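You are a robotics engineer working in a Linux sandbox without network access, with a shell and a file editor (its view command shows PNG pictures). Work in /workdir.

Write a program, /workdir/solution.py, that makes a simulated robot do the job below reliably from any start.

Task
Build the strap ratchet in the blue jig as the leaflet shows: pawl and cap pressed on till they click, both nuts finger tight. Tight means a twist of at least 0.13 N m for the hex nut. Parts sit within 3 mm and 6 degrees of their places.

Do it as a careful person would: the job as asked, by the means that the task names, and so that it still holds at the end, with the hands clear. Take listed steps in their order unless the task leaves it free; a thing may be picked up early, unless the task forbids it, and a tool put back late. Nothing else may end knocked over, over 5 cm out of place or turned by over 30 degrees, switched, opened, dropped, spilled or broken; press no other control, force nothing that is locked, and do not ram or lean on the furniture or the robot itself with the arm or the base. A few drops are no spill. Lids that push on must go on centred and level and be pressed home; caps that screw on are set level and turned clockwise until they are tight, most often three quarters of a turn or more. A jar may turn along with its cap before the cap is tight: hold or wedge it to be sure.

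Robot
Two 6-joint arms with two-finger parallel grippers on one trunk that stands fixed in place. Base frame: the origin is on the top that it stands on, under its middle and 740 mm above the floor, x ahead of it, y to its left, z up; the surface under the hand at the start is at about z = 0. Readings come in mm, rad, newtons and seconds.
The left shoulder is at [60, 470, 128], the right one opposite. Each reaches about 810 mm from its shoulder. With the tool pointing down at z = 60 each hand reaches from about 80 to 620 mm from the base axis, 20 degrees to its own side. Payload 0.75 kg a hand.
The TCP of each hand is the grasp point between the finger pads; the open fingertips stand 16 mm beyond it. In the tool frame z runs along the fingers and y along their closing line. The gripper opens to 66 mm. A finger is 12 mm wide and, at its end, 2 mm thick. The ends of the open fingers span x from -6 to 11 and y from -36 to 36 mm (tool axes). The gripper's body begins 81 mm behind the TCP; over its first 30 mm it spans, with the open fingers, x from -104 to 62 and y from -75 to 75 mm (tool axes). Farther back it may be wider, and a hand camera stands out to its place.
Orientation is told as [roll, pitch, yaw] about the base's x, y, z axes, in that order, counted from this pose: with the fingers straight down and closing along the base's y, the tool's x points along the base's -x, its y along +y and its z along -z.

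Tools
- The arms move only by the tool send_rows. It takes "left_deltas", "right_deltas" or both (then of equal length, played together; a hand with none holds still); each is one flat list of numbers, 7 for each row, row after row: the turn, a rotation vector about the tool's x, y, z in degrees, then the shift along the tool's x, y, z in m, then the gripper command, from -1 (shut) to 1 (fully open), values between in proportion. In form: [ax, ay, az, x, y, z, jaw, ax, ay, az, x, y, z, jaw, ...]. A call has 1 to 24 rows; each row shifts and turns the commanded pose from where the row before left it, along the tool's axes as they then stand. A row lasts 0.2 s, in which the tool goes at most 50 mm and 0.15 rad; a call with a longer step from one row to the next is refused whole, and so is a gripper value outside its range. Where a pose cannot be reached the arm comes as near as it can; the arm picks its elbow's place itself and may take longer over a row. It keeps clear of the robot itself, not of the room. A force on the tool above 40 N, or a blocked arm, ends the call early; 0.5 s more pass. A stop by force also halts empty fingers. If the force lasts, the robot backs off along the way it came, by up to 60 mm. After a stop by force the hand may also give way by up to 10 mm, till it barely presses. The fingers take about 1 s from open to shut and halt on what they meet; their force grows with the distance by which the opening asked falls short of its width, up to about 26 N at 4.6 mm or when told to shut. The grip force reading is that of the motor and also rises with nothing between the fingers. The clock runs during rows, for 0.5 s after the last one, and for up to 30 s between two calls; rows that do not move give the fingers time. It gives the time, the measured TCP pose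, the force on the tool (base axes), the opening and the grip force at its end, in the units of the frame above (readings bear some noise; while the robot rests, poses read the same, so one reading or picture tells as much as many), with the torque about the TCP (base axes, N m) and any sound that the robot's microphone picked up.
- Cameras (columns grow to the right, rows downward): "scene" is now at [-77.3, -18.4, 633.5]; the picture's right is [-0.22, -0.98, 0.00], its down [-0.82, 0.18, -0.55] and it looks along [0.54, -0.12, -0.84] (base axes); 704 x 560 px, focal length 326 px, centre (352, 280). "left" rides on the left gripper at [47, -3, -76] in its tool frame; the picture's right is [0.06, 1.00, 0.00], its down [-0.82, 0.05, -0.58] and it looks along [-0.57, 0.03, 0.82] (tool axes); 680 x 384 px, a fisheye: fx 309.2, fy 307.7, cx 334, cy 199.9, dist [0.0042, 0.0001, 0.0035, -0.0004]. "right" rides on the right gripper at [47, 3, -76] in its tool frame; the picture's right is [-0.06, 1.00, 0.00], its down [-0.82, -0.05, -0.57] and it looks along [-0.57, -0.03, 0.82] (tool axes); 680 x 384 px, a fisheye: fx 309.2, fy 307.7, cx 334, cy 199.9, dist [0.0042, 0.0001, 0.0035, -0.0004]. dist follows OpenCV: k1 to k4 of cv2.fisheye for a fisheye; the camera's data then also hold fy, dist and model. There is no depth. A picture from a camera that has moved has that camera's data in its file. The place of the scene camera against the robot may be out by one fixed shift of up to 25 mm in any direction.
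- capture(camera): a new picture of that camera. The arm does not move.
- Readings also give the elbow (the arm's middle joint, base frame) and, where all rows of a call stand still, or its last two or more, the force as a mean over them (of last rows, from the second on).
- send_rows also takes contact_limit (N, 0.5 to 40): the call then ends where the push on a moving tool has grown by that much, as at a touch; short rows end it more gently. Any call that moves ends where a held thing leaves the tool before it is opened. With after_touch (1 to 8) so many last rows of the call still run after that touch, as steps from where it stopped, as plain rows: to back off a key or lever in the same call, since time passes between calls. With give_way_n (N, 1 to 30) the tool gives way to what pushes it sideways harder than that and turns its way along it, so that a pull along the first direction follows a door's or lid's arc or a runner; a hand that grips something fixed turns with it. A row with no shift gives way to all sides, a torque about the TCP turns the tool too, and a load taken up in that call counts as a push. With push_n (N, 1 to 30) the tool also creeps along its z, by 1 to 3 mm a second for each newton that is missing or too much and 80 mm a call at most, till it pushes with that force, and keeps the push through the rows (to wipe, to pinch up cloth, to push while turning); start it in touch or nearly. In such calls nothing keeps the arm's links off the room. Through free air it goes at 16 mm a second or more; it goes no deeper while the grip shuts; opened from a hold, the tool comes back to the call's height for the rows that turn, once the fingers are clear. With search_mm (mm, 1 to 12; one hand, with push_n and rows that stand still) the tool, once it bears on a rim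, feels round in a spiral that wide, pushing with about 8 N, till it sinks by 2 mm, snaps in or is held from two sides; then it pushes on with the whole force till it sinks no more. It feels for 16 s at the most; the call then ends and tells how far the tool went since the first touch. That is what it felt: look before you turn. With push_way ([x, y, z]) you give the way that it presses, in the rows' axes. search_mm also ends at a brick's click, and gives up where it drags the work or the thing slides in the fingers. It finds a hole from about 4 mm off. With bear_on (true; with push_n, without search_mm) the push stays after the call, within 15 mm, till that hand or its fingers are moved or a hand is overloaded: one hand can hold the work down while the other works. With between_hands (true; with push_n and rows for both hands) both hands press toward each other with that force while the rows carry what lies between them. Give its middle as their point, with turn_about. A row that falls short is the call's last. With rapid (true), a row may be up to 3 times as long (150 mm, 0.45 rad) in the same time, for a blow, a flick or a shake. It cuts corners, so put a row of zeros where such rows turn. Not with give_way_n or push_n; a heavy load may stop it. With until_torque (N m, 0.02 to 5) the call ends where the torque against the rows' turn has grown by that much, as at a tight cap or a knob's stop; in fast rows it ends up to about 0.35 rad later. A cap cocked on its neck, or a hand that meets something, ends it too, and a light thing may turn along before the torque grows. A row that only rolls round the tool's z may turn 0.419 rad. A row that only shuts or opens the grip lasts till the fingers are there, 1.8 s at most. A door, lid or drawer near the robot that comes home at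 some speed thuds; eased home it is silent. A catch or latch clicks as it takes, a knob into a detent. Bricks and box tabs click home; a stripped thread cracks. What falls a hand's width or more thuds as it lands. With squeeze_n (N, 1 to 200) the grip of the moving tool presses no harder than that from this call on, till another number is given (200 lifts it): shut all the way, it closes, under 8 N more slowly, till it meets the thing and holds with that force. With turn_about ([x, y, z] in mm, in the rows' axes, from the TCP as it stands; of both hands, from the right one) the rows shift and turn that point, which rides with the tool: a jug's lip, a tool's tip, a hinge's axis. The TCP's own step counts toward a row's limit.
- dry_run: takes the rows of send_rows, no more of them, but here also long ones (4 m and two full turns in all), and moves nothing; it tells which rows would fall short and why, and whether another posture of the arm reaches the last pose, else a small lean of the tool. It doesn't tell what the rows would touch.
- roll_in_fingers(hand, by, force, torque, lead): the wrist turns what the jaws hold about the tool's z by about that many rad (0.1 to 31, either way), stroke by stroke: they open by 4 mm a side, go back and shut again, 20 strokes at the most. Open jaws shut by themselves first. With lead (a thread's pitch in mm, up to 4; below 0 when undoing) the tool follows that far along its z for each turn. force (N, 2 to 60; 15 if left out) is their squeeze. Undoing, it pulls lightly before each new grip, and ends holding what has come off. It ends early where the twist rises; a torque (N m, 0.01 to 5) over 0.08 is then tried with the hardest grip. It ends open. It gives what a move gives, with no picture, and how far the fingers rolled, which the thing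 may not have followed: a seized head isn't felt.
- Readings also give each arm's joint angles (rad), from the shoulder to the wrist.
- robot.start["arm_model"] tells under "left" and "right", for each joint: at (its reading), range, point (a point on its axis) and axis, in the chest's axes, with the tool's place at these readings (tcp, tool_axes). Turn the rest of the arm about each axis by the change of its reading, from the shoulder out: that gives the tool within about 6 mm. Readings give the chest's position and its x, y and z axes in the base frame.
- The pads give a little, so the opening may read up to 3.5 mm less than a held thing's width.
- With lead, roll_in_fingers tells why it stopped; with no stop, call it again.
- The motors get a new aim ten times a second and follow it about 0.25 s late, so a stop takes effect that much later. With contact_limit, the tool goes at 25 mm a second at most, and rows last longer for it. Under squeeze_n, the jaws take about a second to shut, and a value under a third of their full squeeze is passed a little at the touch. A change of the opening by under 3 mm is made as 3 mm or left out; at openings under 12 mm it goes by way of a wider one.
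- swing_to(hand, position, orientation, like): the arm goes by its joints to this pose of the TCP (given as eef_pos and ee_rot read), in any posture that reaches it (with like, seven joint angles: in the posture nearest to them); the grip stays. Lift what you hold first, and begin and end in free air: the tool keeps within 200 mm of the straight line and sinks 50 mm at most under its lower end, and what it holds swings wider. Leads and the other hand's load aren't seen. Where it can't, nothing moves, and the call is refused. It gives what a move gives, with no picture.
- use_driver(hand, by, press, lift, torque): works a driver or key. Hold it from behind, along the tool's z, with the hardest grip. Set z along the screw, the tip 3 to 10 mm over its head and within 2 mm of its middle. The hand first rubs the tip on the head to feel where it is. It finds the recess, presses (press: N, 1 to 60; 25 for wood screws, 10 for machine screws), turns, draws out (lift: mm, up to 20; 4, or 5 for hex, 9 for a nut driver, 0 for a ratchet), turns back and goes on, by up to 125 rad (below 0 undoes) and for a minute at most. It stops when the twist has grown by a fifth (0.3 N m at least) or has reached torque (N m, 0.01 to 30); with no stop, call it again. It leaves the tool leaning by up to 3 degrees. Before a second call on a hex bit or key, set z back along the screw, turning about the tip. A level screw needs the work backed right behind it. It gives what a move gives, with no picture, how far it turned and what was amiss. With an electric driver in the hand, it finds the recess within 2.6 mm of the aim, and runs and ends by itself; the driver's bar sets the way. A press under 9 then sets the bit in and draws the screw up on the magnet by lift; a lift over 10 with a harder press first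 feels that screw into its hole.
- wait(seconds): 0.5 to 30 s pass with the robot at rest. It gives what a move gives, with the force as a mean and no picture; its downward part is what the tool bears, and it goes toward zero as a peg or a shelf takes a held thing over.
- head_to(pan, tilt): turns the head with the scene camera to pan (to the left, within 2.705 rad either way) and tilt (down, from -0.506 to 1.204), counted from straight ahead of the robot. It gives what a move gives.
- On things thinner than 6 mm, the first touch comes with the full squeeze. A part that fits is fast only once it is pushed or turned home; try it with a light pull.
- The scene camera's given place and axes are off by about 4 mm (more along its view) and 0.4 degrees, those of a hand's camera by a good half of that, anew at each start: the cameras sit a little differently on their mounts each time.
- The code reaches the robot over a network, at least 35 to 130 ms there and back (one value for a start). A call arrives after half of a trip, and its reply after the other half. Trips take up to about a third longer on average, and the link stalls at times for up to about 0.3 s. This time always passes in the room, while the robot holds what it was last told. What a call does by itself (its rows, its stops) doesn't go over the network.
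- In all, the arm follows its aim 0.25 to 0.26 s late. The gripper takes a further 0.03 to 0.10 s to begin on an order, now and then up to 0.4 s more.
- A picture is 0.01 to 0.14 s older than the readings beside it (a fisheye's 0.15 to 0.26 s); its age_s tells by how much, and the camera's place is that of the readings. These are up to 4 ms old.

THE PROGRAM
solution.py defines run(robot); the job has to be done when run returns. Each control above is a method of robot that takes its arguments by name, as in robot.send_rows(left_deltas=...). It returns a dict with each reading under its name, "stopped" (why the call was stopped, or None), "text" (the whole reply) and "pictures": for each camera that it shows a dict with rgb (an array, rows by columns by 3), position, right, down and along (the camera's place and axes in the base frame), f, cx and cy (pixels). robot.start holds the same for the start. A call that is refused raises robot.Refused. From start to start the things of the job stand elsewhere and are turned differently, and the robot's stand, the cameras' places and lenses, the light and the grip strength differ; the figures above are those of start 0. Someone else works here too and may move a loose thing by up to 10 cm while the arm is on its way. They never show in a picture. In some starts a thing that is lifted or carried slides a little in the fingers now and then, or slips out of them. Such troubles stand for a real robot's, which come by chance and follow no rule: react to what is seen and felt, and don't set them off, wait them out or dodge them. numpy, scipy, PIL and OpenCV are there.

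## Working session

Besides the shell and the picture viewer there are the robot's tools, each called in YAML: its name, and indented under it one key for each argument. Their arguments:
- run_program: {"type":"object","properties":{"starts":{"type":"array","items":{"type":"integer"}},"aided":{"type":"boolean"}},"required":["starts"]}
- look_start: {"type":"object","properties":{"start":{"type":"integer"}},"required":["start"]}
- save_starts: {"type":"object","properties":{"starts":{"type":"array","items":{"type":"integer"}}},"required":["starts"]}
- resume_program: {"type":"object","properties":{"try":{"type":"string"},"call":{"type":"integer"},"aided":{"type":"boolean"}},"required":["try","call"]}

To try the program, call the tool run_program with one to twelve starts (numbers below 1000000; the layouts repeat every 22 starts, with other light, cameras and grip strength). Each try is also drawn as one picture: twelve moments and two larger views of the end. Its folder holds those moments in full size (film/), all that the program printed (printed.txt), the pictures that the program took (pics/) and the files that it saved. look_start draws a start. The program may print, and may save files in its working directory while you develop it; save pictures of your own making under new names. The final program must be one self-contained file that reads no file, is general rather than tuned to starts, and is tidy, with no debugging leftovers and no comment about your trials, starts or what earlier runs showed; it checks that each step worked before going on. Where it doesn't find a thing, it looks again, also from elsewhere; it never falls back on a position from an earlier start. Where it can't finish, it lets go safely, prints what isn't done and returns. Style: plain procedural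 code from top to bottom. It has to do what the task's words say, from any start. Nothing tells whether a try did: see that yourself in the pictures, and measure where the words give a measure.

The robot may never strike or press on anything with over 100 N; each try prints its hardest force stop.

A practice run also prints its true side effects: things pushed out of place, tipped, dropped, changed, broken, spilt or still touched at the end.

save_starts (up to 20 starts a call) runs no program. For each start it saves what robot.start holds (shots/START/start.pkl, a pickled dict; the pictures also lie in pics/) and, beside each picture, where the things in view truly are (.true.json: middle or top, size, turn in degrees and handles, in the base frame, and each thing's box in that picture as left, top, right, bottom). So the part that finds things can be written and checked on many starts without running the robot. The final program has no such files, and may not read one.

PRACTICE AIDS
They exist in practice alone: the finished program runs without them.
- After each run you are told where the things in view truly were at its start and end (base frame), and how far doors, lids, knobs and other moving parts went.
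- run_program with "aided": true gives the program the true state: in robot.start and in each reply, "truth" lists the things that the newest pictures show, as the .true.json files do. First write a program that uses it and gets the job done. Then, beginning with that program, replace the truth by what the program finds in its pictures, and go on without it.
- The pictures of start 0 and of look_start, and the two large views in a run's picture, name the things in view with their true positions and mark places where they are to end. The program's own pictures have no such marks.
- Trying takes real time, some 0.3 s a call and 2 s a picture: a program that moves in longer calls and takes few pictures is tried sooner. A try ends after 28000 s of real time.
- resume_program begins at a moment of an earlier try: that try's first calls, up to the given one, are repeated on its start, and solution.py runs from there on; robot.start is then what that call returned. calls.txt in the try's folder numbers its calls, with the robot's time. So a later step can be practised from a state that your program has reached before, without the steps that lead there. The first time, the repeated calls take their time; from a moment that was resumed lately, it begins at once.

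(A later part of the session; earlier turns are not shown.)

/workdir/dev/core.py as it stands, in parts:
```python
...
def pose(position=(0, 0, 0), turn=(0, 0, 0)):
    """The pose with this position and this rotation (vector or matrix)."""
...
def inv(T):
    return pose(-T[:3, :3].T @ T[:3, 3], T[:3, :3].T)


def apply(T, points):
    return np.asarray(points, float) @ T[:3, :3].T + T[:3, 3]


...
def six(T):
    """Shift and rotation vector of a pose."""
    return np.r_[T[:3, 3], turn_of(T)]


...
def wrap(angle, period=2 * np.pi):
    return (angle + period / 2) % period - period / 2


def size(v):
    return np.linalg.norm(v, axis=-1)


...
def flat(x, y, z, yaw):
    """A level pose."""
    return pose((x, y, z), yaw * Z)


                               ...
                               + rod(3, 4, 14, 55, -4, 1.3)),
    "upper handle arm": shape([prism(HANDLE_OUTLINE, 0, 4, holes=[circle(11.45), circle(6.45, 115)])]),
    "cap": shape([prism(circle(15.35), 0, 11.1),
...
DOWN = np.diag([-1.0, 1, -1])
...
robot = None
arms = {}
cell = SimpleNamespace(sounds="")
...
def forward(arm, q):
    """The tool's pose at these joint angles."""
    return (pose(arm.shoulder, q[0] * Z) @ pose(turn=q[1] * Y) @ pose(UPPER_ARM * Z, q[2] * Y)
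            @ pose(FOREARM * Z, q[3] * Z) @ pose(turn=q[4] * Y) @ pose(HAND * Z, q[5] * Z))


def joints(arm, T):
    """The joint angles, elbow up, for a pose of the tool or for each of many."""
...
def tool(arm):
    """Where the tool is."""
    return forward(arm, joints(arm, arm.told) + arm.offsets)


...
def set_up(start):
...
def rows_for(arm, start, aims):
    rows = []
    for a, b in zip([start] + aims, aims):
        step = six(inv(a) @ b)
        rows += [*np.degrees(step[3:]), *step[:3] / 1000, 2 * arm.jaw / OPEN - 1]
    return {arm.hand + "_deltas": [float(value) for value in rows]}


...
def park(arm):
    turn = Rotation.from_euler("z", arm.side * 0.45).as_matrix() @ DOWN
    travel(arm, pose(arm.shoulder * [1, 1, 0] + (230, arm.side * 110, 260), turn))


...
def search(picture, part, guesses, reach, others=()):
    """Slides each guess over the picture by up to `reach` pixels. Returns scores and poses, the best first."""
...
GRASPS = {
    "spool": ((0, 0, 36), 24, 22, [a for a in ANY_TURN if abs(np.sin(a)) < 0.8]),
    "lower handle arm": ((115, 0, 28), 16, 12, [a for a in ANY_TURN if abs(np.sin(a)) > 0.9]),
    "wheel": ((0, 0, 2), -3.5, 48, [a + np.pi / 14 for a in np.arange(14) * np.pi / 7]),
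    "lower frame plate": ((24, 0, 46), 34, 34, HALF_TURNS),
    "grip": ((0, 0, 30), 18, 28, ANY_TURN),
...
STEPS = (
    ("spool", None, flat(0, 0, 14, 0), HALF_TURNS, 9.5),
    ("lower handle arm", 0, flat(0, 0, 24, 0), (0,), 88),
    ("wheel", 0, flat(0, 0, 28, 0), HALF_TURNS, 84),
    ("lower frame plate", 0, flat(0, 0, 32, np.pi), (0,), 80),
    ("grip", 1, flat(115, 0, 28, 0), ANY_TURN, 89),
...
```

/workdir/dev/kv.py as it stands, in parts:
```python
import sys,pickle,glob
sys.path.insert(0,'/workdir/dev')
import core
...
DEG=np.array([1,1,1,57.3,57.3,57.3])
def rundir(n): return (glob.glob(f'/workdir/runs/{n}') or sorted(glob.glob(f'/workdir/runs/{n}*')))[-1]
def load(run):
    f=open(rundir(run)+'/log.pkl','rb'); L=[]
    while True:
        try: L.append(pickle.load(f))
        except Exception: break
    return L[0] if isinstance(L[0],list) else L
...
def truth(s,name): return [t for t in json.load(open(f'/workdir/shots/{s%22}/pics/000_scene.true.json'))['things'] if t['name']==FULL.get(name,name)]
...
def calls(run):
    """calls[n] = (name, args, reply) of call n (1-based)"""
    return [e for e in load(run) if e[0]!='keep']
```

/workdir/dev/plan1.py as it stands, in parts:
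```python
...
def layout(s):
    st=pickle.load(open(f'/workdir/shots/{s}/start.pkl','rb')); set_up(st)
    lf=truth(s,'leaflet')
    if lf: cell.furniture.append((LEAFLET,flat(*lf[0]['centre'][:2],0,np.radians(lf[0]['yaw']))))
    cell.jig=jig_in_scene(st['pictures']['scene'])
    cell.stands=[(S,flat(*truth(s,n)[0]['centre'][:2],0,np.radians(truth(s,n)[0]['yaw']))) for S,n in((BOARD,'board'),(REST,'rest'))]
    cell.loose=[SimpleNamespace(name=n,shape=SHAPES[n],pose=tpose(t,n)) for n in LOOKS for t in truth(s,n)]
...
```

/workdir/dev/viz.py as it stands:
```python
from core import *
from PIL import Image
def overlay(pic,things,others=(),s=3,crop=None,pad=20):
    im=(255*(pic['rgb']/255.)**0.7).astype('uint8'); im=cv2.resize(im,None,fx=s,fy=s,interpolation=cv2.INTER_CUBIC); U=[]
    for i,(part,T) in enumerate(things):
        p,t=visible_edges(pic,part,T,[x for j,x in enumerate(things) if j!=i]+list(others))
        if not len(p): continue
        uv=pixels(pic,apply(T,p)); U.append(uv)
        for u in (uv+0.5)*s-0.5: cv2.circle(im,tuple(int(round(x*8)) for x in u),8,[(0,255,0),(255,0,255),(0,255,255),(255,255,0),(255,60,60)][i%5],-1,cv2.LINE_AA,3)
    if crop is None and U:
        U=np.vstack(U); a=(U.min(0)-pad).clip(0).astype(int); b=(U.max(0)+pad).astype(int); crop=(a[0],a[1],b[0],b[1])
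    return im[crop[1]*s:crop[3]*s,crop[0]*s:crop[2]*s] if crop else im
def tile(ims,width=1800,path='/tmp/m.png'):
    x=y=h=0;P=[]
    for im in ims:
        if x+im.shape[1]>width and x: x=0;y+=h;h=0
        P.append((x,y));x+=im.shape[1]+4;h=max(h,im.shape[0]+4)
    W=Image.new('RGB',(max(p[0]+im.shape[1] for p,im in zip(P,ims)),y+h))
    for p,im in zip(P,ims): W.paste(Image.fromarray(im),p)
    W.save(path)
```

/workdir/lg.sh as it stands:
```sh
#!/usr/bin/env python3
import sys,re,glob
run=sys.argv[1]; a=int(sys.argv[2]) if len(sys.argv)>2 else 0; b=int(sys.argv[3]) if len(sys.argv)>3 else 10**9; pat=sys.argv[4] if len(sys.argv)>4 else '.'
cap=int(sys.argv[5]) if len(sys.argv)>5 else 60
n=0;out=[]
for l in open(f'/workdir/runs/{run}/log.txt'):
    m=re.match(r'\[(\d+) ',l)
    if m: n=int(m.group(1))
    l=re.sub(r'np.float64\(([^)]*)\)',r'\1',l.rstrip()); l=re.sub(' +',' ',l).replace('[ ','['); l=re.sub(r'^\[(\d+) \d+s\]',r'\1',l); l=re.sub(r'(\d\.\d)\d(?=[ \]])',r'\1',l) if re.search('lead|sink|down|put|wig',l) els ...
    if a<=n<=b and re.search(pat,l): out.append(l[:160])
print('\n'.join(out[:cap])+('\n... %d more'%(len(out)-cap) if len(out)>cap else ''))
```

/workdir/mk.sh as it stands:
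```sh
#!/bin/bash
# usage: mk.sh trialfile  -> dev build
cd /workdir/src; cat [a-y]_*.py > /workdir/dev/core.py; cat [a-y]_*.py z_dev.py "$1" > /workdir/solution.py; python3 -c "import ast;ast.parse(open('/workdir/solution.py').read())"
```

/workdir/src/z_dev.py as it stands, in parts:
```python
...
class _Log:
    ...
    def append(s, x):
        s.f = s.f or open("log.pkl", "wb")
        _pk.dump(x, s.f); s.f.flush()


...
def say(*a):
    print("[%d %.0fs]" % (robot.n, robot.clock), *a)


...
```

```bash
cd /workdir && cat dev/plan1.py; cat > /tmp/a.py <<'E'
import sys; sys.path.insert(0,'/workdir/dev')
from kv import *
c=calls('041_start25')
for n in range(417,442):
    name,k,r=c[n]
    if name=='dry_run' and n<424: print(n,list(k)[0], r['text'][:330].replace('\n',' | '))
d=pickle.load(open(rundir('041_start25')+'/ck_built8.pkl','rb'))
for p in d['cell'].loose: print(p.name,six(p.pose)*DEG)
for s,T in d['cell'].stands: print(six(T)*DEG)
print(six(d['cell'].jig)*DEG,[ (a.offsets*57.3, tool(a)[:3,3]) for a in d['arms'].values()])
print(truth(25,'upper handle arm'))
E
python3 /tmp/a.py
```

```text
from kv import *
import time as tm, core, pickle
core.say=print; core.passable=lambda a,T: joints(a,T)[2]<2.35; core.aim_anew=lambda a:None
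def tpose(t,name,flip=1):
    T=flat(*t["centre"], np.radians(t["yaw"]) + np.pi * ("frame" in name) + np.pi / 6 * (name == "nut"))
    if t['tilt']>5:
        T=flat(*t["centre"], np.radians(t["yaw"]))@pose(turn=flip*np.radians(t['tilt'])*X)
        if name=='pawl': T=T@pose(turn=0.15*Z)
        if name=='nut': T=flat(*t['centre'],np.radians(150))@pose(turn=0.72*Y)@pose(turn=0.2*Z)
    T=T @ pose(-SHAPES[name]['middle'])
    return moved(T,-lowest(name,T)*Z) if T[2,3]<5 or t['tilt']>5 else T
def layout(s):
    st=pickle.load(open(f'/workdir/shots/{s}/start.pkl','rb')); set_up(st)
    lf=truth(s,'leaflet')
    if lf: cell.furniture.append((LEAFLET,flat(*lf[0]['centre'][:2],0,np.radians(lf[0]['yaw']))))
    cell.jig=jig_in_scene(st['pictures']['scene'])
    cell.stands=[(S,flat(*truth(s,n)[0]['centre'][:2],0,np.radians(truth(s,n)[0]['yaw']))) for S,n in((BOARD,'board'),(REST,'rest'))]
    cell.loose=[SimpleNamespace(name=n,shape=SHAPES[n],pose=tpose(t,n)) for n in LOOKS for t in truth(s,n)]
if __name__=='__main__':
  for s in map(int,sys.argv[1:]):
    layout(s)
    if cell.jig is None: print(s,'nojig'); continue
    out=[];t0=tm.time()
    for name,mate,place,turns,entry in STEPS:
        places=[cell.jig@place@pose(turn=a*Z) for a in turns]; r=''
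        for k in range(5):
            try: p,stops,(arm,G,P)=choose(name,places,entry+22)
            except Exception as e: r+='FAIL '+str(e)[:20]; break
            r+=arm.hand[0]+'%d'%round(180-57.3*tilt_of(G))
            if not stops: forget(p); break
            p.pose=P; r+='>'
        out.append(name[:2]+name[6:7]+':'+r); cell.built.append((SHAPES[name],place)); cell.assembly=joined([(JIG,np.eye(4))]+cell.built)
    print(s,' '.join(out),'%.0fs'%(tm.time()-t0),flush=True)
418 left_deltas left hand would fall short: row 6 (row 6: the arm would meet the robot's body; short by 46.0 mm and 0.017 rad; no clear posture reaches the last pose from here; it does with the tool turned by [0.122, 0.506, -0.105] rad about the base axes)
419 left_deltas left hand would fall short: row 6 (row 6: the arm would meet the robot's body; short by 47.0 mm and 0.017 rad; no clear posture reaches the last pose from here; it does with the tool turned by [0.122, 0.506, -0.017] rad about the base axes)
420 left_deltas left hand would fall short: row 6 (row 6: the arm would meet the robot's body; short by 47.0 mm and 0.017 rad; no clear posture reaches the last pose from here; it does with the tool turned by [-0.279, 0.436, -0.087] rad about the base axes)
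421 left_deltas left hand would fall short: row 6 (row 6: the arm would meet the robot's body; short by 48.0 mm and 0.017 rad; no clear posture reaches the last pose from here; it does with the tool turned by [-0.279, 0.436, -0.017] rad about the base axes)
422 left_deltas left hand would fall short: row 6 (row 6: the arm would meet the robot's body; short by 45.0 mm and 0.017 rad; no clear posture reaches the last pose from here; it does with the tool turned by [0.052, 0.244, -0.105] rad about the base axes)
423 left_deltas left hand would fall short: row 6 (row 6: the arm would meet the robot's body; short by 48.0 mm and 0.017 rad; no clear posture reaches the last pose from here; it does with the tool turned by [0.052, 0.244, -0.087] rad about the base axes)
upper handle arm [ 219.57  441.68   20.34   -0.     -0.   -104.08]
pawl [240.41  97.81  -0.23   0.     0.   166.21]
cap [193.53 -38.85   1.85   0.     0.     1.92]
nut [ 293.8  -397.09   -0.09    0.      0.     39.96]
nut [483.63  98.69   1.79   0.     0.    31.84]
[ 379.85 -161.09   -3.31    0.      0.    -79.55]
[ 315.62  355.64   -1.47   -0.     -0.   -103.97]
[349.81 100.64   0.58  -0.    -0.   -90.14] [(array([-0.91,  0.71, -0.5 ,  2.82,  0.75, -1.81]), array([290.19, 578.97, 260.11])), (array([-0.22,  0.55, -0.07, -0.24,  0.75,  4.33]), array([350.9 ,  97.25, 154.09]))]
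[{'name': 'upper handle arm', 'centre': [206.0, 387.0, 23.0], 'size': [150.0, 40.0, 4.0], 'yaw': -104.0, 'tilt': 0, 'foot_top_z': [21.0, 25.0], 'box': [196, 232, 250, 259]}]
```

```bash
cd /workdir && cat > /tmp/a.py <<'E'
import sys; sys.path.insert(0,'/workdir/dev')
from kv import *
import core
c=calls('041_start25')
d=pickle.load(open(rundir('041_start25')+'/ck_built8.pkl','rb'))
arms.update(d['arms']); cell.__dict__.update(d['cell'].__dict__)
import re
for n in range(418,442):
    name,k,r=c[n]
    if name=='dry_run':
        h=list(k)[0].split('_')[0]; a=arms[h]; T=a.aim
        for row in np.reshape(k[h+'_deltas'],(-1,7)): T=T@pose(row[3:6]*1000,np.radians(row[:3]))
        print(n,h,T[:3,3],T[:3,2],joints(a,T),re.search(r'row \d+: .*?mm',r['text']).group(0) if 'short' in r['text'] else 'ok')
E
python3 /tmp/a.py; python3 dev/plan1.py 3
```

```text
418 left [203.91 386.8   29.78] [-0.03 -0.2  -0.98] [-0.28 -0.22  2.53 -0.28  0.82  1.71] row 6: the arm would meet the robot's body; short by 46.0 mm
419 left [200.81 385.23  27.38] [-0.   -0.04 -1.  ] [-0.5  -0.2   2.51 -0.05  0.82  1.33] row 6: the arm would meet the robot's body; short by 47.0 mm
420 left [205.86 393.93  28.47] [-0.02 -0.2  -0.98] [-0.23 -0.22  2.53 -0.28  0.82 -1.39] row 6: the arm would meet the robot's body; short by 47.0 mm
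421 left [202.75 392.34  27.35] [-0.   -0.04 -1.  ] [-0.45 -0.21  2.51 -0.05  0.82 -1.76] row 6: the arm would meet the robot's body; short by 48.0 mm
422 left [207.09 389.53  31.4 ] [-0.05 -0.37 -0.93] [-0.05 -0.18  2.54 -0.5   0.88  2.09] row 6: the arm would meet the robot's body; short by 45.0 mm
423 left [208.92 396.43  28.74] [-0.05 -0.36 -0.93] [-0.   -0.16  2.54 -0.49  0.88 -1.01] row 6: the arm would meet the robot's body; short by 48.0 mm
424 left [211.26 399.07  28.05] [-0.08 -0.51 -0.86] [ 0.18 -0.06  2.53 -0.63  0.97 -0.73] row 6: the arm would meet the robot's body; short by 49.0 mm
425 left [209.63 392.63  31.91] [-0.08 -0.51 -0.86] [ 0.15 -0.09  2.53 -0.64  0.97  2.38] row 6: the arm would meet the robot's body; short by 47.0 mm
426 left [198.01 384.5   26.22] [ 0.02  0.13 -0.99] [-0.69 -0.14  2.48  0.15  0.88  1.01] row 6: the arm would meet the robot's body; short by 50.0 mm
427 left [199.84 391.42  27.44] [ 0.02  0.13 -0.99] [-0.66 -0.16  2.48  0.15  0.88 -2.1 ] row 6: the arm would meet the robot's body; short by 49.0 mm
428 left [200.74 385.13  30.85] [-0.   -0.04 -1.  ] [-0.5  -0.22  2.5  -0.05  0.84  1.33] row 6: the arm would meet the robot's body; short by 44.0 mm
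429 left [197.81 383.85  29.68] [ 0.02  0.13 -0.99] [-0.7  -0.16  2.47  0.14  0.9   1.01] row 6: the arm would meet the robot's body; short by 45.0 mm
430 left [202.69 392.23  30.82] [-0.   -0.04 -1.  ] [-0.45 -0.22  2.51 -0.05  0.84 -1.76] row 6: the arm would meet the robot's body; short by 44.0 mm
431 left [195.37 382.92  28.23] [ 0.05  0.3  -0.95] [-0.87 -0.05  2.42  0.28  0.99  0.75] row 6: the arm would meet the robot's body; short by 46.0 mm
432 left [204.   387.24  33.27] [-0.03 -0.2  -0.98] [-0.28 -0.24  2.52 -0.28  0.84  1.71] row 6: the arm would meet the robot's body; short by 42.0 mm
433 left [193.67 382.12  26.77] [ 0.08  0.46 -0.89] [-0.99  0.07  2.37  0.37  1.09  0.58] row 6: the arm would meet the robot's body; short by 46.0 mm
434 left [199.64 390.78  30.9 ] [ 0.02  0.13 -0.99] [-0.66 -0.17  2.48  0.15  0.9  -2.09] row 6: the arm would meet the robot's body; short by 46.0 mm
435 left [205.96 394.36  31.96] [-0.02 -0.2  -0.98] [-0.23 -0.23  2.53 -0.28  0.84 -1.39] row 6: the arm would meet the robot's body; short by 43.0 mm
436 left [197.01 389.52  30.71] [ 0.05  0.3  -0.95] [-0.84 -0.07  2.43  0.29  1.   -2.36] row 6: the arm would meet the robot's body; short by 47.0 mm
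437 left [207.36 390.6   34.92] [-0.05 -0.37 -0.93] [-0.04 -0.19  2.53 -0.49  0.9   2.08] row 6: the arm would meet the robot's body; short by 42.0 mm
438 left [209.2  397.5   32.25] [-0.05 -0.37 -0.93] [ 0.   -0.18  2.53 -0.48  0.9  -1.02] row 6: the arm would meet the robot's body; short by 43.0 mm
439 left [195.13 388.24  30.4 ] [ 0.08  0.46 -0.89] [-0.97  0.04  2.38  0.37  1.1  -2.54] row 6: the arm would meet the robot's body; short by 46.0 mm
440 left [211.72 400.84  31.58] [-0.08 -0.51 -0.86] [ 0.19 -0.07  2.52 -0.62  0.99 -0.73] row 6: the arm would meet the robot's body; short by 45.0 mm
441 left [210.09 394.4   35.45] [-0.08 -0.51 -0.86] [ 0.16 -0.1   2.52 -0.62  0.99  2.37] row 6: the arm would meet the robot's body; short by 43.0 mm
3 sp:l0 loh:l20 wh:r0>l0 lof:l0 gr:r20 sl:l30 upf:l0 wh:r30 uph:l30>l10 ca:l10 pa:l0 nu:r0 nu:l0 7s
```

```bash
cd /workdir && cat > trials/p17.py <<'E'


def trial():
    import re
    set_up(robot.start)
    for arm in arms.values():
        park(arm)
    arm = arms["left"]; arm.jaw = 48
    for heading in (-0.5, 0.2, -1.3):
        for cant in (0, 0.15, 0.3):
            out = []
            for turn in np.arange(8) * np.pi / 4:
                def at(r, z):
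                    return flat(*arm.shoulder[:2], 0, heading) @ pose((r, 0, z), cant * Y) @ pose(turn=wrap(turn + 0.01 - 0.3 * (abs(turn - np.pi) < 0.1)) * Z) @ pose(turn=DOWN)
                qs = np.linspace(joints(arm, arm.aim), joints(arm, at(260, 200)), 6)[1:]
                aims = [forward(arm, q) for q in qs] + [at(260, 25)] + [at(r, 25) for r in range(240, 79, -10)]
                text = robot.dry_run(**rows_for(arm, arm.aim, aims))["text"]
                m = re.search(r"row (\d+): (.{0,22}).*?short by ([\d.]+)", text)
                out.append("%3.0f%s" % (240 - 10 * (int(m.group(1)) - 7) + float(m.group(3)), "" if "meet" in m.group(2) else "j") if m else " ok")
            say(heading, cant, *out)
E
./mk.sh /workdir/trials/p17.py; cat > /tmp/a.py <<'E'
import sys; sys.path.insert(0,'/workdir/dev')
from plan1 import *
for s in range(22):
    layout(s); o=[]
    for p in cell.loose:
        g=apply(p.pose,GRASPS[p.name][0]); d=min(size((g-a.shoulder)[:2]) for a in arms.values())
        if d<215: o.append('%s %.0f'%(p.name,d))
    print(s,o)
E
python3 /tmp/a.py
```

```text
0 []
1 ['upper handle arm 174']
2 []
3 ['upper handle arm 167']
4 ['spool 159', 'grip 206']
5 ['upper handle arm 209']
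6 []
7 ['upper handle arm 184']
8 ['pawl 203']
9 ['grip 141', 'cap 166']
10 ['sleeve 137']
11 ['spool 140', 'cap 172']
12 []
13 ['cap 139']
14 []
15 ['upper handle arm 214', 'spool 177']
16 ['spool 190', 'sleeve 174']
17 ['grip 138', 'cap 187']
18 []
19 ['upper handle arm 191']
20 []
21 ['upper handle arm 197', 'cap 159']
```

run_program:
  starts: [25]

```text
start 25: the program ran to its end; ended at 17 s after 77 calls; force stops 0; side effects: none; picture: runs/042_start25/film.png
truly, at the start (base frame, mm): slotted spool middle [130.0, 1.0, 49.0], turned -146.0 degrees; lower handle arm middle [425.0, 333.0, 67.0], turned -104.0 degrees; toothed wheel middle [370.0, -101.0, 23.0], turned -79.0 degrees; lower frame plate middle [351.0, 345.0, 59.0], turned -104.0 degrees; spacer sleeve middle [411.0, 1.0, 27.0], turned -45.0 degrees; handle grip middle [136.0, -180.0, 35.0], turned -111.0 degrees; upper frame plate middle [278.0, 363.0, 28.0], turned -104.0 degrees; toothed wheel middle [389.0, -199.0, 23.0], turned -79.0 degrees; upper handle arm middle [206.0, 387.0, 23.0], turned -104.0 degrees; locking pawl middle [230.0, 101.0, 7.0], turned 165.0 degrees; spool cap middle [195.0, -39.0, 7.0], turned -63.0 degrees; hex nut middle [486.0, 100.0, 6.0], turned 62.0 degrees; hex nut middle [295.0, -395.0, 6.0], turned 9.0 degrees; ratchet parts board middle [381.0, -160.0, 14.0], turned -79.0 degrees; plate rest middle [317.0, 357.0, 11.0], turned -104.0 degrees; leaflet middle [663.0, 12.0, 133.0], turned -90.0 degrees
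truly, at the end (base frame, mm): slotted spool middle [130.0, 1.0, 49.0], turned -146.0 degrees; lower handle arm middle [425.0, 333.0, 67.0], turned -104.0 degrees; toothed wheel middle [370.0, -101.0, 23.0], turned -79.0 degrees; lower frame plate middle [351.0, 345.0, 59.0], turned -104.0 degrees; spacer sleeve middle [411.0, 1.0, 27.0], turned -45.0 degrees; handle grip middle [136.0, -180.0, 35.0], turned -111.0 degrees; upper frame plate middle [278.0, 363.0, 28.0], turned -104.0 degrees; toothed wheel middle [389.0, -199.0, 23.0], turned -79.0 degrees; upper handle arm middle [206.0, 387.0, 23.0], turned -104.0 degrees; locking pawl middle [230.0, 101.0, 7.0], turned 165.0 degrees; spool cap middle [195.0, -39.0, 7.0], turned -63.0 degrees; hex nut middle [486.0, 100.0, 6.0], turned 62.0 degrees; hex nut middle [295.0, -395.0, 6.0], turned 9.0 degrees; plate rest middle [317.0, 357.0, 11.0], turned -104.0 degrees
s] -1.3 0.15 126 160 159 157 138 159 160 159
[77 12s] -1.3 0.3 120 151 152 148 128 150 152 149
[77 12s] end wall 17 cpu 5 rss 166
```

```bash
cd /workdir && cat runs/042_start25/log.txt; grep -c . runs/041_start*/log.txt; for s in 1 3 7; do ls -d runs/*_start$s; done
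```

```text
[13 12s] -0.5 0 136 174 178 176 150 173 177 176
[21 12s] -0.5 0.15 127 166 169 168 141 164 169 169
[29 12s] -0.5 0.3 121 155 161 158 132 155 161 157
[37 12s] 0.2 0 140 178 176 164 149 176 176 165
[45 12s] 0.2 0.15 132 170 168 155 136 168 167 157
[53 12s] 0.2 0.3 125 160 161 146 127 159 161 148
[61 12s] -1.3 0 135 169 167 165 149 167 168 166
[69 12s] -1.3 0.15 126 160 159 157 138 159 160 159
[77 12s] -1.3 0.3 120 151 152 148 128 150 152 149
[77 12s] end wall 17 cpu 5 rss 166
runs/041_start22/log.txt:1219
runs/041_start24/log.txt:530
runs/041_start25/log.txt:324
runs/041_start29/log.txt:240
runs/041_start30/log.txt:525
runs/041_start32/log.txt:198
runs/041_start33/log.txt:479
runs/041_start37/log.txt:525
runs/036_start1
runs/037_start1
runs/038_start1
runs/039_start1
runs/040_start3
runs/040_start7
```

```bash
cd /workdir && ./lg.sh 041_start33 0 3000 'checkpoint built' | tail -2; ./lg.sh 041_start33 470 3000 '=====|TROUB|checkpoint|MISP|!!|closed|Stopped|seen|sweep|put|built|push|SOUND|hint|held' 100 | cut -c1-150
```

```text
494 checkpoint built9
541 checkpoint built10
471 closed 35.3 short 1.0
473 held found 0.95 [0.27 0.13 0.2 0.19 -0.04 0.52] w 35.3 rounds 0
473 checkpoint held8
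475 held found 0.92 [0.08 -0.01 0.01 -0.07 -0.32 0.02] w 35.3 rounds 0
477 held found 0.92 [0.06 0.03 -0.02 0.02 -0.13 -0. ] w 35.3 rounds 0
489 held found 0.93 [-0.26 -0.05 0.15 -0.05 -0.68 -0.31] w 35.3 rounds 0
489 put 0 [-0.4 -0.2 -0.0 -0.7 -0.3 0.0] pull [-0.3 0.4 2.7]
494 built upper handle arm [0.95 0.95 0.95 0.96] [0.17 -0.26 0.35 0.14 0.1 0.21]
494 checkpoint built9
501 ===== cap stops 0 right from [225. -455. 10.] tilt 0 lean 20 turn 0 to [345. 1. 105.] [0.95 0.68 1.08 0.22 1.1 2.46]
504 seen cap found 0.89 tilt 0 [-0.31 -2.46 -0.35 0. 0. -0.06]
507 closed 30.0 short 0.4
509 held found 0.93 [-0.07 0.11 0.37 0.05 0.34 0.08] w 30.0 rounds 0
509 checkpoint held9
512 held found 0.83 [-0.08 0.06 -0.04 0.02 0.06 0.03] w 30.0 rounds 0
514 held found 0.80 [0.06 0.01 -0.15 0.03 -0.89 0.04] w 30.0 rounds 0
522 held found 0.83 [-0. -0.01 0.02 -0.04 -0.6 -0.06] w 30.0 rounds 0
522 put 0 [-1.1 0.9 1.1 -0.6 -1.4 -0.1] pull [-3. -0.7 -5.1]
527 built cap [0.93 0.9 0.9 0.93] [0.21 0.6 0.98 -0.06 -0.03 0. ]
 SOUND 537 heard snap
537 push 12 [1.08 1.66 1.61] [0. 0.1 15.9] snap
541 built cap [0.91 0.94 0.94 0.94] [-0.27 0.38 -0.28 -0.01 -0. 0. ]
541 checkpoint built10
541 ===== pawl stops 0 right from [577. -283. 9.] tilt 0 lean 30 turn 165 to [350. 57. 96.] [1.02 0.75 1.03 0.17 0.87 -0.34]
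544 seen pawl found 0.94 tilt 0 [1.43 1.13 1.96 0. 0. -0.36]
547 closed 16.2 short -1.6
549 held found 0.90 [-0.14 0.05 1.32 0.38 -0.55 -0.54] w 16.2 rounds 0
549 checkpoint held10
552 held found 0.90 [0.25 0.02 -0.58 0.39 0.56 -0.02] w 16.2 rounds 0
554 held found 0.92 [-0.04 0.01 0.11 -0.31 -0.79 0.05] w 16.2 rounds 0
567 held found 0.88 [-0.52 -0.22 -0.12 -1.59 5.15 -5.23] w 15.8 rounds 0
567 put 0 [-0.3 0.4 9.7 -1.2 -4.9 5.1] pull [0. -1.8 -2.9]
577 held found 0.86 [-0.18 0. 0.14 -0.57 0.33 -0.48] w 15.8 rounds 0
577 put 1 [-0.9 -1.2 10.1 -1.1 -0.6 0.3] pull [-1. -0.5 -2.8]
591 held found 0.88 [0.32 -0.13 -1.01 -0.92 1.59 -0.61] w 15.8 rounds 0
591 TROUBLE the jig is not where it was
596 held found 0.94 [-0.05 0.03 0.04 -0.36 0.33 -0.07] w 15.8 rounds 0
605 ===== pawl stops 0 left from [231. 73. 6.] tilt 0 lean -0 turn 135 to [350. 57. 96.] [-0.95 0.74 0.96 0. 1.44 -1.72]
610 seen pawl found 0.94 tilt 0 [-1.16 -2.09 1.77 0. -0. 0.69]
613 closed 0.0 short 0.6
613 TROUBLE the fingers missed the pawl
620 sweep 1 unseen 22 missing [] pawl 0.98
620 TROUBLE no hand can get at the pawl
626 sweep 1 unseen 24 missing [] pawl 0.85
626 ===== pawl stops 0 right from [281. 44. 10.] tilt 0 lean 30 turn 135 to [350. 57. 96.] [1.13 0.76 1.01 -0.23 0.9 0.46]
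631 seen pawl found 0.89 tilt 0 [0.87 -0.54 -2.93 0. -0. 0.15]
631 TROUBLE no hand can get at the pawl
639 sweep 1 unseen 27 missing [] pawl 0.89
639 TROUBLE no hand can get at the pawl
647 sweep 1 unseen 27 missing [] pawl 0.95
647 TROUBLE no hand can get at the pawl
655 sweep 1 unseen 30 missing [] pawl 0.92
655 TROUBLE no hand can get at the pawl
662 sweep 1 unseen 32 missing [] pawl 0.87
662 TROUBLE no hand can get at the pawl
670 sweep 1 unseen 33 missing [] pawl 0.90
670 TROUBLE no hand can get at the pawl
679 sweep 1 unseen 33 missing [] pawl 0.92
679 TROUBLE no hand can get at the pawl
687 sweep 2 unseen 8 missing [] pawl 0.97
687 TROUBLE no hand can get at the pawl
695 sweep 1 unseen 37 missing [] pawl 0.91
695 TROUBLE no hand can get at the pawl
703 sweep 2 unseen 11 missing [] pawl 0.92
703 ===== pawl stops 0 right from [280. 44. 9.] tilt 0 lean 30 turn 135 to [350. 57. 96.] [1.13 0.76 1.01 -0.23 0.9 0.46]
708 seen pawl found 0.89 tilt 0 [0.48 0.29 -1.66 0. -0. -0.22]
708 TROUBLE no hand can get at the pawl
717 sweep 1 unseen 41 missing [] pawl 0.87
717 TROUBLE no hand can get at the pawl
Stopped: the pawl does not get into its place. Not done: pawl, nut, nut.
```

```bash
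cd /workdir && ./lg.sh 041_start33 553 613 '.' 100 | cut -c1-150; cat dev/sh.py; python3 dev/sh.py 041_start33 554:jig 567:jig 591:jig 610:seen 631:seen
```

```text
554 held found 0.92 [-0.04 0.01 0.11 -0.31 -0.79 0.05] w 16.2 rounds 0
554 jig found 0.74 [0.17 0.36 0.65 0. 0. 0.31]
554 mate found 0.70 [0.47 1.07 0.45 -0.02 -0.05 -0.81]
555 lead 13 [1.1 -0.7 10.0 -0.7 -0.0 0.0] pull [1.1 1.4 7.3]
556 lead 13 [0.9 -0.3 10.1 -0.6 0.0 0.0] pull [1.5 2.2 7.9]
557 lead 13 [-0.8 -0.1 10.6 -0.5 0.5 0.0] pull [1.6 1.5 8. ]
558 lead 8 [-0.7 0.1 10.2 -0.5 0.3 0. ] pull [1.5 0.9 5.9]
559 lead 8 [-1.1 0.4 10.1 -0.4 0.5 0. ] pull [1.1 -0. 3.5]
560 lead 8 [-0.5 0.2 10.1 -0.4 0.2 0.1 ] pull [0.9 -0.5 1. ]
561 lead 8 [-0.7 0.5 10.1 -0.4 0.2 0.1 ] pull [0.3 -1.1 -1.4]
562 lead 8 [-0.4 0.2 10.1 -0.6 0.1 -0.4] pull [0.1 -1.5 -3.9]
564 wiggle [-0.3 -0.0 9.9 -1.0 0.1 0.0] pull [0.2 -1.4 -2.8]
566 wiggle [-0.7 0.2 9.8 -0.9 0.2 0.0] pull [0. -1.8 -2.9]
567 held found 0.88 [-0.52 -0.22 -0.12 -1.59 5.15 -5.23] w 15.8 rounds 0
567 jig found 0.77 [0.39 -0.57 0.91 0. 0. -0.12]
567 mate found 0.95 [-0. -1.08 0.07 -0. 0.01 0.72]
567 put 0 [-0.3 0.4 9.7 -1.2 -4.9 5.1] pull [0. -1.8 -2.9]
568 again [0.27 1.87 13.89 -0.29 -0.45 -0.26] pull [-1.6 0.7 5.1]
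569 lead 13 [0.2 0.0 10.2 -0.4 -0.5 0.1 ] pull [-1.5 1. 5.3]
570 lead 8 [-0.4 0.3 10.3 -0.3 -0.3 -0.0] pull [-1.8 0.6 2.3]
571 lead 8 [-0.6 0.3 10.3 -0.4 -0.3 -0.0] pull [-2.1 0.2 -0.2]
572 lead 8 [-0.5 0.2 10.2 -0.5 -0.2 -0. ] pull [-2.3 -0.2 -2.6]
574 wiggle [-0.5 -0.2 10.2 -0.4 -0.2 0.3] pull [-1.8 -0.3 -3. ]
576 wiggle [-0.6 -1.1 10.0 -0.7 -0.4 0.3] pull [-1. -0.5 -2.8]
577 held found 0.86 [-0.18 0. 0.14 -0.57 0.33 -0.48] w 15.8 rounds 0
577 jig found 0.68 [0.3 0.37 0.71 0. 0. 0.32]
577 mate found 0.69 [-0.17 0.15 -0.22 0. 0.04 0.31]
577 put 1 [-0.9 -1.2 10.1 -1.1 -0.6 0.3] pull [-1. -0.5 -2.8]
578 again [-1.36 0.45 13.9 -0.17 -0.23 -0.03] pull [-0.2 -0.9 5.1]
579 lead 13 [0.6 0.9 11.2 0.1 -0.7 -0.0] pull [-0.9 -0.3 6.8]
580 lead 13 [0.7 -0.5 8.6 -0.3 -0.7 -0.2] pull [-0.4 0.4 9.6]
581 lead 13 [0.7 -0.6 8.3 -0.1 -0.7 0.2 ] pull [0.1 1.1 10.4]
582 lead 13 [0.7 -0.7 8.3 -0.2 -0.7 0.2] pull [0.7 1.7 11. ]
583 lead 13 [0.2 -0.0 8.6 -0.3 -0.4 -0.2] pull [0.8 1.9 11.2]
584 lead 6 [-0.0 -0.2 3.3 -0.3 -0.8 0.2] pull [1. 1.8 10.6]
585 sink [0.3 0.0 3.4 -0.2 -0.7 0.2 ] pull [0.4 1.3 6.5]
586 sink [0.1 0.8 1.6 0.0 -0.5 0.0] pull [-0.3 1.2 4.3]
587 sink [-0.7 1.7 1.7 0.1 -0.2 0.1] pull [-1.1 0.4 0.9]
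588 sink [-0.8 2.6 1.4 0.2 0.0 -0.0] pull [-2. 0.5 -2.2]
589 sink [-0.9 3.1 1.3 0.4 0.2 -0.1] pull [-2.4 0.5 -5.2]
590 sink [-1.2 4.3 1.6 0.5 0.5 -0.2] pull [-3.5 0.3 -8.5]
591 held found 0.88 [0.32 -0.13 -1.01 -0.92 1.59 -0.61] w 15.8 rounds 0
591 jig found 0.37 [-0.53 1.6 -0.47 0. 0. 0.01]
591 TROUBLE the jig is not where it was
596 held found 0.94 [-0.05 0.03 0.04 -0.36 0.33 -0.07] w 15.8 rounds 0
598 sink [0.3 0.1 6.5 0.0 -0.4 -0.1] pull [0.2 1.3 4.2]
599 sink [0.6 -0.0 2.7 0.1 -0.5 -0.1] pull [0.4 1.6 4. ]
600 sink [-0.8 -0.0 -0.0 0.2 -0.1 0.1] pull [0.4 0.3 2.9]
601 sink [-1.8 0.2 0.0 0.3 0.1 0.2 ] pull [0.2 -0.6 -1.2]
602 sink [-3.1 0.7 -0.1 0.4 0.6 0.1] pull [-0.3 -1.7 -4.9]
605 ===== pawl stops 0 left from [231. 73. 6.] tilt 0 lean -0 turn 135 to [350. 57. 96.] [-0.95 0.74 0.96 0. 1.44 -1.72]
610 seen pawl found 0.94 tilt 0 [-1.16 -2.09 1.77 0. -0. 0.69]
611 down [-1.2 -1.5 6.5] lag 0.5
612 down [-0.9 0.0 0.5] lag -0.5
613 closed 0.0 short 0.6
613 TROUBLE the fingers missed the pawl
"""sh.py RUN n1 n2 ... : overlays of kept pictures at these call numbers"""
import sys; sys.path.insert(0,'/workdir/dev')
from kv import *
K=keeps(sys.argv[1]); ims=[]; seen=set()
for a in sys.argv[2:]:
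    n,_,tag=a.partition(':')
    c=[p for p in K if p['n']==int(n) and tag in p['tag']]
    if not c: print('none',a); continue
    p=c[-1]
    if tag=='' and len(c)>1: print(n,[q['tag'] for q in c])
    things=[(p['shape'] if 'shape' in p else SHAPES[p['name']],p['T'])] if 'T' in p else []
    ims.append(ov(p,things,1,(0,0,680,384)) if 'shape' in p or not things else np.hstack([ov(p,things,2,None,25)]))
viz.tile(ims)
```

View /tmp/m.png

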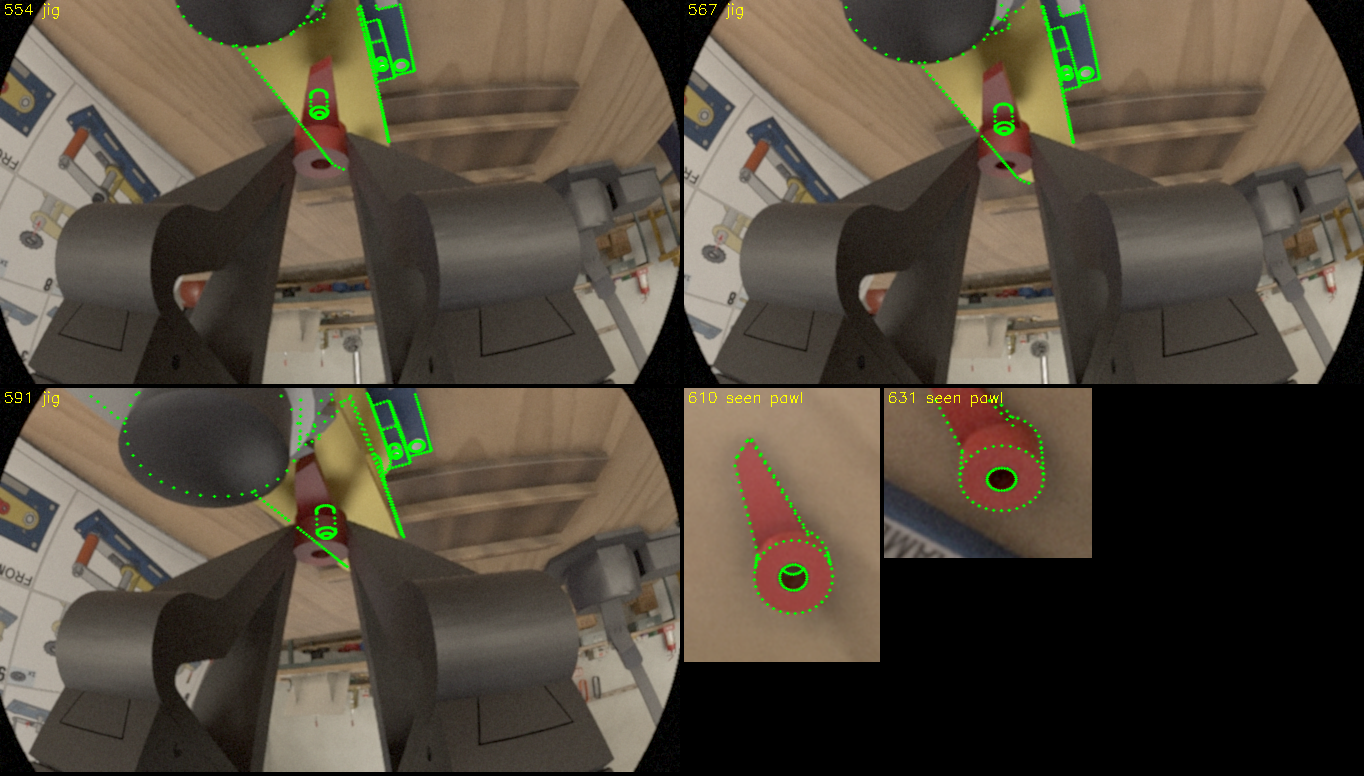

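```bash
cd /workdir && cat > dev/stat1.py <<'E'
import sys; sys.path.insert(0,'/workdir/dev')
from kv import *
import re,collections,os
S=collections.defaultdict(list)
for pat in sys.argv[1:]:
  for d in sorted(glob.glob(f'/workdir/runs/{pat}*')):
    txt=open(d+'/log.txt').read()
    for k in range(13):
        f=d+f'/ck_held{k}.pkl'
        if not os.path.exists(f): continue
        a=[a for a in pickle.load(open(f,'rb'))['arms'].values() if a.held][0]
        G=inv(a.grasp); lean=round(57.3*np.arcsin(-G[2,0])/10)*10
        seg=txt[txt.rfind(f'checkpoint held{k}\n'):]; m=re.search(r'checkpoint|TROUBLE.*',seg[12:]); seg=seg[:m.end()+12] if m else seg
        puts=len(re.findall(r'\] put \d',seg)); wig=seg.count('wiggle'); jf=[float(x) for x in re.findall(r'jig found ([\d.]+)',seg)]
        S[k,STEPS[k][0]].append((lean,puts,wig,'T' if 'TROUBLE' in seg else '',min(jf or [1])))
for k in sorted(S):
    print(k,' '.join('%+d:%d/%d%s'%x[:4] for x in sorted(S[k])))
E
python3 dev/stat1.py 040 041
```

```text
(0, 'spool') -30:1/0 -30:1/0 +0:1/0 +0:1/0 +0:1/0 +0:1/0 +0:1/0 +0:1/0 +0:1/0 +0:1/1 +20:0/0 +20:1/0 +20:1/0
(1, 'lower handle arm') -10:0/0T +0:1/0 +0:1/0 +0:1/0 +0:1/0 +0:1/0 +0:1/0 +10:1/0 +20:1/0 +20:1/0 +20:2/0 +30:1/0
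(2, 'wheel') +0:1/0 +0:1/0 +0:1/0 +0:1/0 +0:1/0 +0:1/0 +0:6/12T +20:1/0 +20:1/0 +20:1/0
(3, 'lower frame plate') +0:1/0 +0:1/0 +0:1/0 +10:1/0 +20:1/0 +20:1/0 +20:1/0 +30:1/0 +30:1/0
(4, 'grip') +0:1/0 +0:1/0 +10:1/0 +20:1/0 +20:1/0 +20:1/0 +20:1/0
(5, 'sleeve') -20:1/0 +0:1/0 +0:1/0 +0:1/0 +20:1/0 +20:1/0 +30:1/0
(6, 'upper frame plate') +0:1/0 +0:1/0 +0:1/0 +10:1/0 +10:1/0 +10:1/0 +30:1/0
(7, 'wheel') +0:1/0 +0:1/0 +20:1/0 +20:1/0 +20:1/0 +30:1/0 +30:1/0
(8, 'upper handle arm') +0:1/0 +0:1/0 +10:1/0 +20:1/0 +20:1/0 +30:1/0
(9, 'cap') -20:1/0 +0:1/0 +0:1/0 +20:1/0 +20:1/0 +20:1/0
(10, 'pawl') +0:1/0 +10:2/0 +20:1/0 +30:1/0 +30:1/0 +30:2/4T
(11, 'nut') +0:1/0 +0:1/0 +0:1/0 +0:1/0 +0:6/12T
(12, 'nut') +0:1/0 +0:1/0 +0:1/0T +0:1/1T
```

```bash
cd /workdir && grep -H "TROUBLE" runs/03[789]*/log.txt runs/04[01]*/log.txt | grep -E "slipped|slid|missed" | sed 's/runs\///; s/\/log.txt//; s/TROUBLE//' | awk '{print}' | cut -c1-100 | head -50; ./lg.sh 041_start29 100 420 '=====|TROUB|checkpoint|MISP|!!|closed|Stopped|seen|sweep|put|built|push|SOUND|hint|held' 40 | cut -c1-140
```

```text
037_start2:[110 216s]  the spool slipped out of the fingers
039_start1:[967 1114s]  the fingers missed the nut
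039_start1:[983 1136s]  the fingers missed the nut
039_start1:[1093 1339s]  the fingers missed the nut
039_start1:[1101 1354s]  the fingers missed the nut
039_start1:[1244 1614s]  the fingers missed the nut
039_start1:[1254 1634s]  the fingers missed the nut
039_start12:[958 995s]  the fingers missed the nut
039_start12:[965 1011s]  the fingers missed the nut
039_start12:[972 1027s]  the fingers missed the nut
039_start12:[979 1043s]  the fingers missed the nut
039_start12:[986 1059s]  the fingers missed the nut
039_start12:[993 1075s]  the fingers missed the nut
039_start5:[183 314s]  the wheel slipped out of the fingers
039_start5:[203 354s]  the fingers missed the wheel
039_start5:[215 370s]  the fingers missed the wheel
039_start5:[227 387s]  the fingers missed the wheel
039_start5:[239 403s]  the fingers missed the wheel
039_start5:[251 419s]  the fingers missed the wheel
039_start5:[263 435s]  the fingers missed the wheel
039_start5:[275 452s]  the fingers missed the wheel
039_start5:[287 468s]  the fingers missed the wheel
039_start5:[299 484s]  the fingers missed the wheel
039_start5:[311 500s]  the fingers missed the wheel
039_start5:[323 517s]  the fingers missed the wheel
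040_start5:[757 1552s]  the fingers missed the nut
040_start6:[597 1213s]  the fingers missed the nut
041_start22:[591 1015s]  the wheel slipped out of the fingers
041_start22:[1105 1822s]  the wheel slipped out of the fingers
041_start29:[333 600s]  the fingers missed the wheel
041_start30:[131 300s]  the spool has slid in the fingers
041_start30:[135 312s]  the spool slipped out of the fingers
041_start30:[701 1251s]  the fingers missed the nut
041_start33:[613 1068s]  the fingers missed the pawl
121 sweep 32 unseen 171 missing ['lower frame plate'] lower h 1.05 upper f 0.83 upper h 1.00 wheel 0.95 wheel 0.92 spool 0.92 grip 0.98 slee
123 hint lower frame plate 0.74 [361.76 339.28 55.68] near 1.02/0 0.38/0 0.00/0
123 checkpoint survey
123 ===== spool stops 0 right from [380. -348. 49.] tilt 0 lean 30 turn 150 to [346. 100. 16.] [1.12 0.95 0.87 -0.05 0.8 0.09]
127 seen spool found 1.00 tilt 0 [-0.28 1.62 0.57 -0. 0. 2.26]
130 closed 21.3 short -0.8
132 held found 0.88 [0.46 2.01 -1.16 -24.43 -0.63 -41.22] w 21.3 rounds 1
132 checkpoint held0
135 held found 0.88 [0.09 -0.02 -0.41 -0.16 0.13 -0.44] w 21.3 rounds 0
137 held found 0.88 [0.15 0.86 -0.24 -6.3 0.48 -10.78] w 21.3 rounds 2
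147 held found 0.84 [-1.42 0.88 4.5 -2.17 -12.92 -4.4 ] w 21.3 rounds 2
147 put 0 [-0.4 4.8 1.2 13.6 0.7 5.9] pull [3.9 -4.5 -3.9]
158 held found 0.79 [3.99 -0.44 -5.79 0.49 -27.02 -6.7 ] w 21.3 rounds 3
158 put 1 [17.8 -1.8 16.0 27.3 -2.2 6.4 ] pull [0.6 0.8 -4.7]
168 held found 0.85 [0.86 0.52 -7.27 1.09 2.23 -4.62] w 21.3 rounds 2
168 put 2 [17.8 -7.5 16.7 3.2 8.8 4.8] pull [-1. 1.1 -8.2]
181 held found 0.87 [1.59 -0.4 1.23 -0.33 2.24 1.75] w 21.3 rounds 0
181 put 3 [-0.6 0.4 6.8 4.7 12.4 -1.6] pull [3.5 -1.3 -3. ]
197 held found 0.88 [-1.07 0.28 -1.2 -1.22 -2.55 1.15] w 21.3 rounds 0
197 put 4 [-0.8 0.3 6.1 8.3 11.2 -2.8] pull [-4.1 -12.5 -15.1]
211 held found 0.75 [0.95 -1.86 -0.87 -9.74 -4.98 45.7 ] w 22.5 rounds 2
211 put 5 [1.6 -0.4 14.7 7.7 16.1 -47.4 ] pull [-2.5 -15.7 -21. ]
211 TROUBLE the spool does not go onto its seat
218 held found 0.76 [-1.19 -1.27 1.44 1.52 2.76 -0.87] w 21.3 rounds 1
226 ===== spool stops 0 left from [125. -36. 54.] tilt 0 lean -0 turn 0 to [346. 100. 16.] [-0.92 0.68 1.27 0. 1.19 0.65]
231 seen spool found 0.92 tilt 0 [-1.74 0.77 -6.76 -0. -0. 166.45]
232 ===== spool stops 0 left from [124. -35. 48.] tilt 0 lean -0 turn -165 to [346. 100. 16.] [-0.92 0.68 1.27 -0. 1.19 0.39]
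234 seen spool found 0.90 tilt 0 [-0.22 0.03 -0.01 -0. -0. -0.19]
237 closed 21.3 short -2.8
239 held found 0.72 [0.21 0.14 -0.09 -0.4 -0.26 1.32] w 21.3 rounds 0
239 checkpoint held0
241 held found 0.86 [0.27 0.84 -2.68 -0.85 -0.03 53.47] w 21.3 rounds 2
243 held found 0.89 [0.08 -0.06 -0.27 0.06 0.09 -0.1 ] w 21.3 rounds 0
256 held found 0.92 [0.23 0.09 0.27 -0.35 1.64 1.6 ] w 21.3 rounds 0
256 put 0 [0.0 0.1 2.7 1.8 -1.5 -1.9] pull [1.9 -1.3 -3.7]
261 built spool [0.7 0.7 0.69 0.71] [0.03 0.32 0.4 0.44 -0.02 -1.44]
261 checkpoint built1
261 ===== lower handle arm stops 0 left from [433. 340. 68.] tilt 0 lean 20 turn 75 to [346. 100. 26.] [-1.13 0.85 1. 0.3 1.08 -0.98]
263 seen lower handle arm found 0.95 tilt 0 [0.59 -0.71 0.91 0. -0. 0.09]
266 closed 11.1 short -0.2
... 30 more
```

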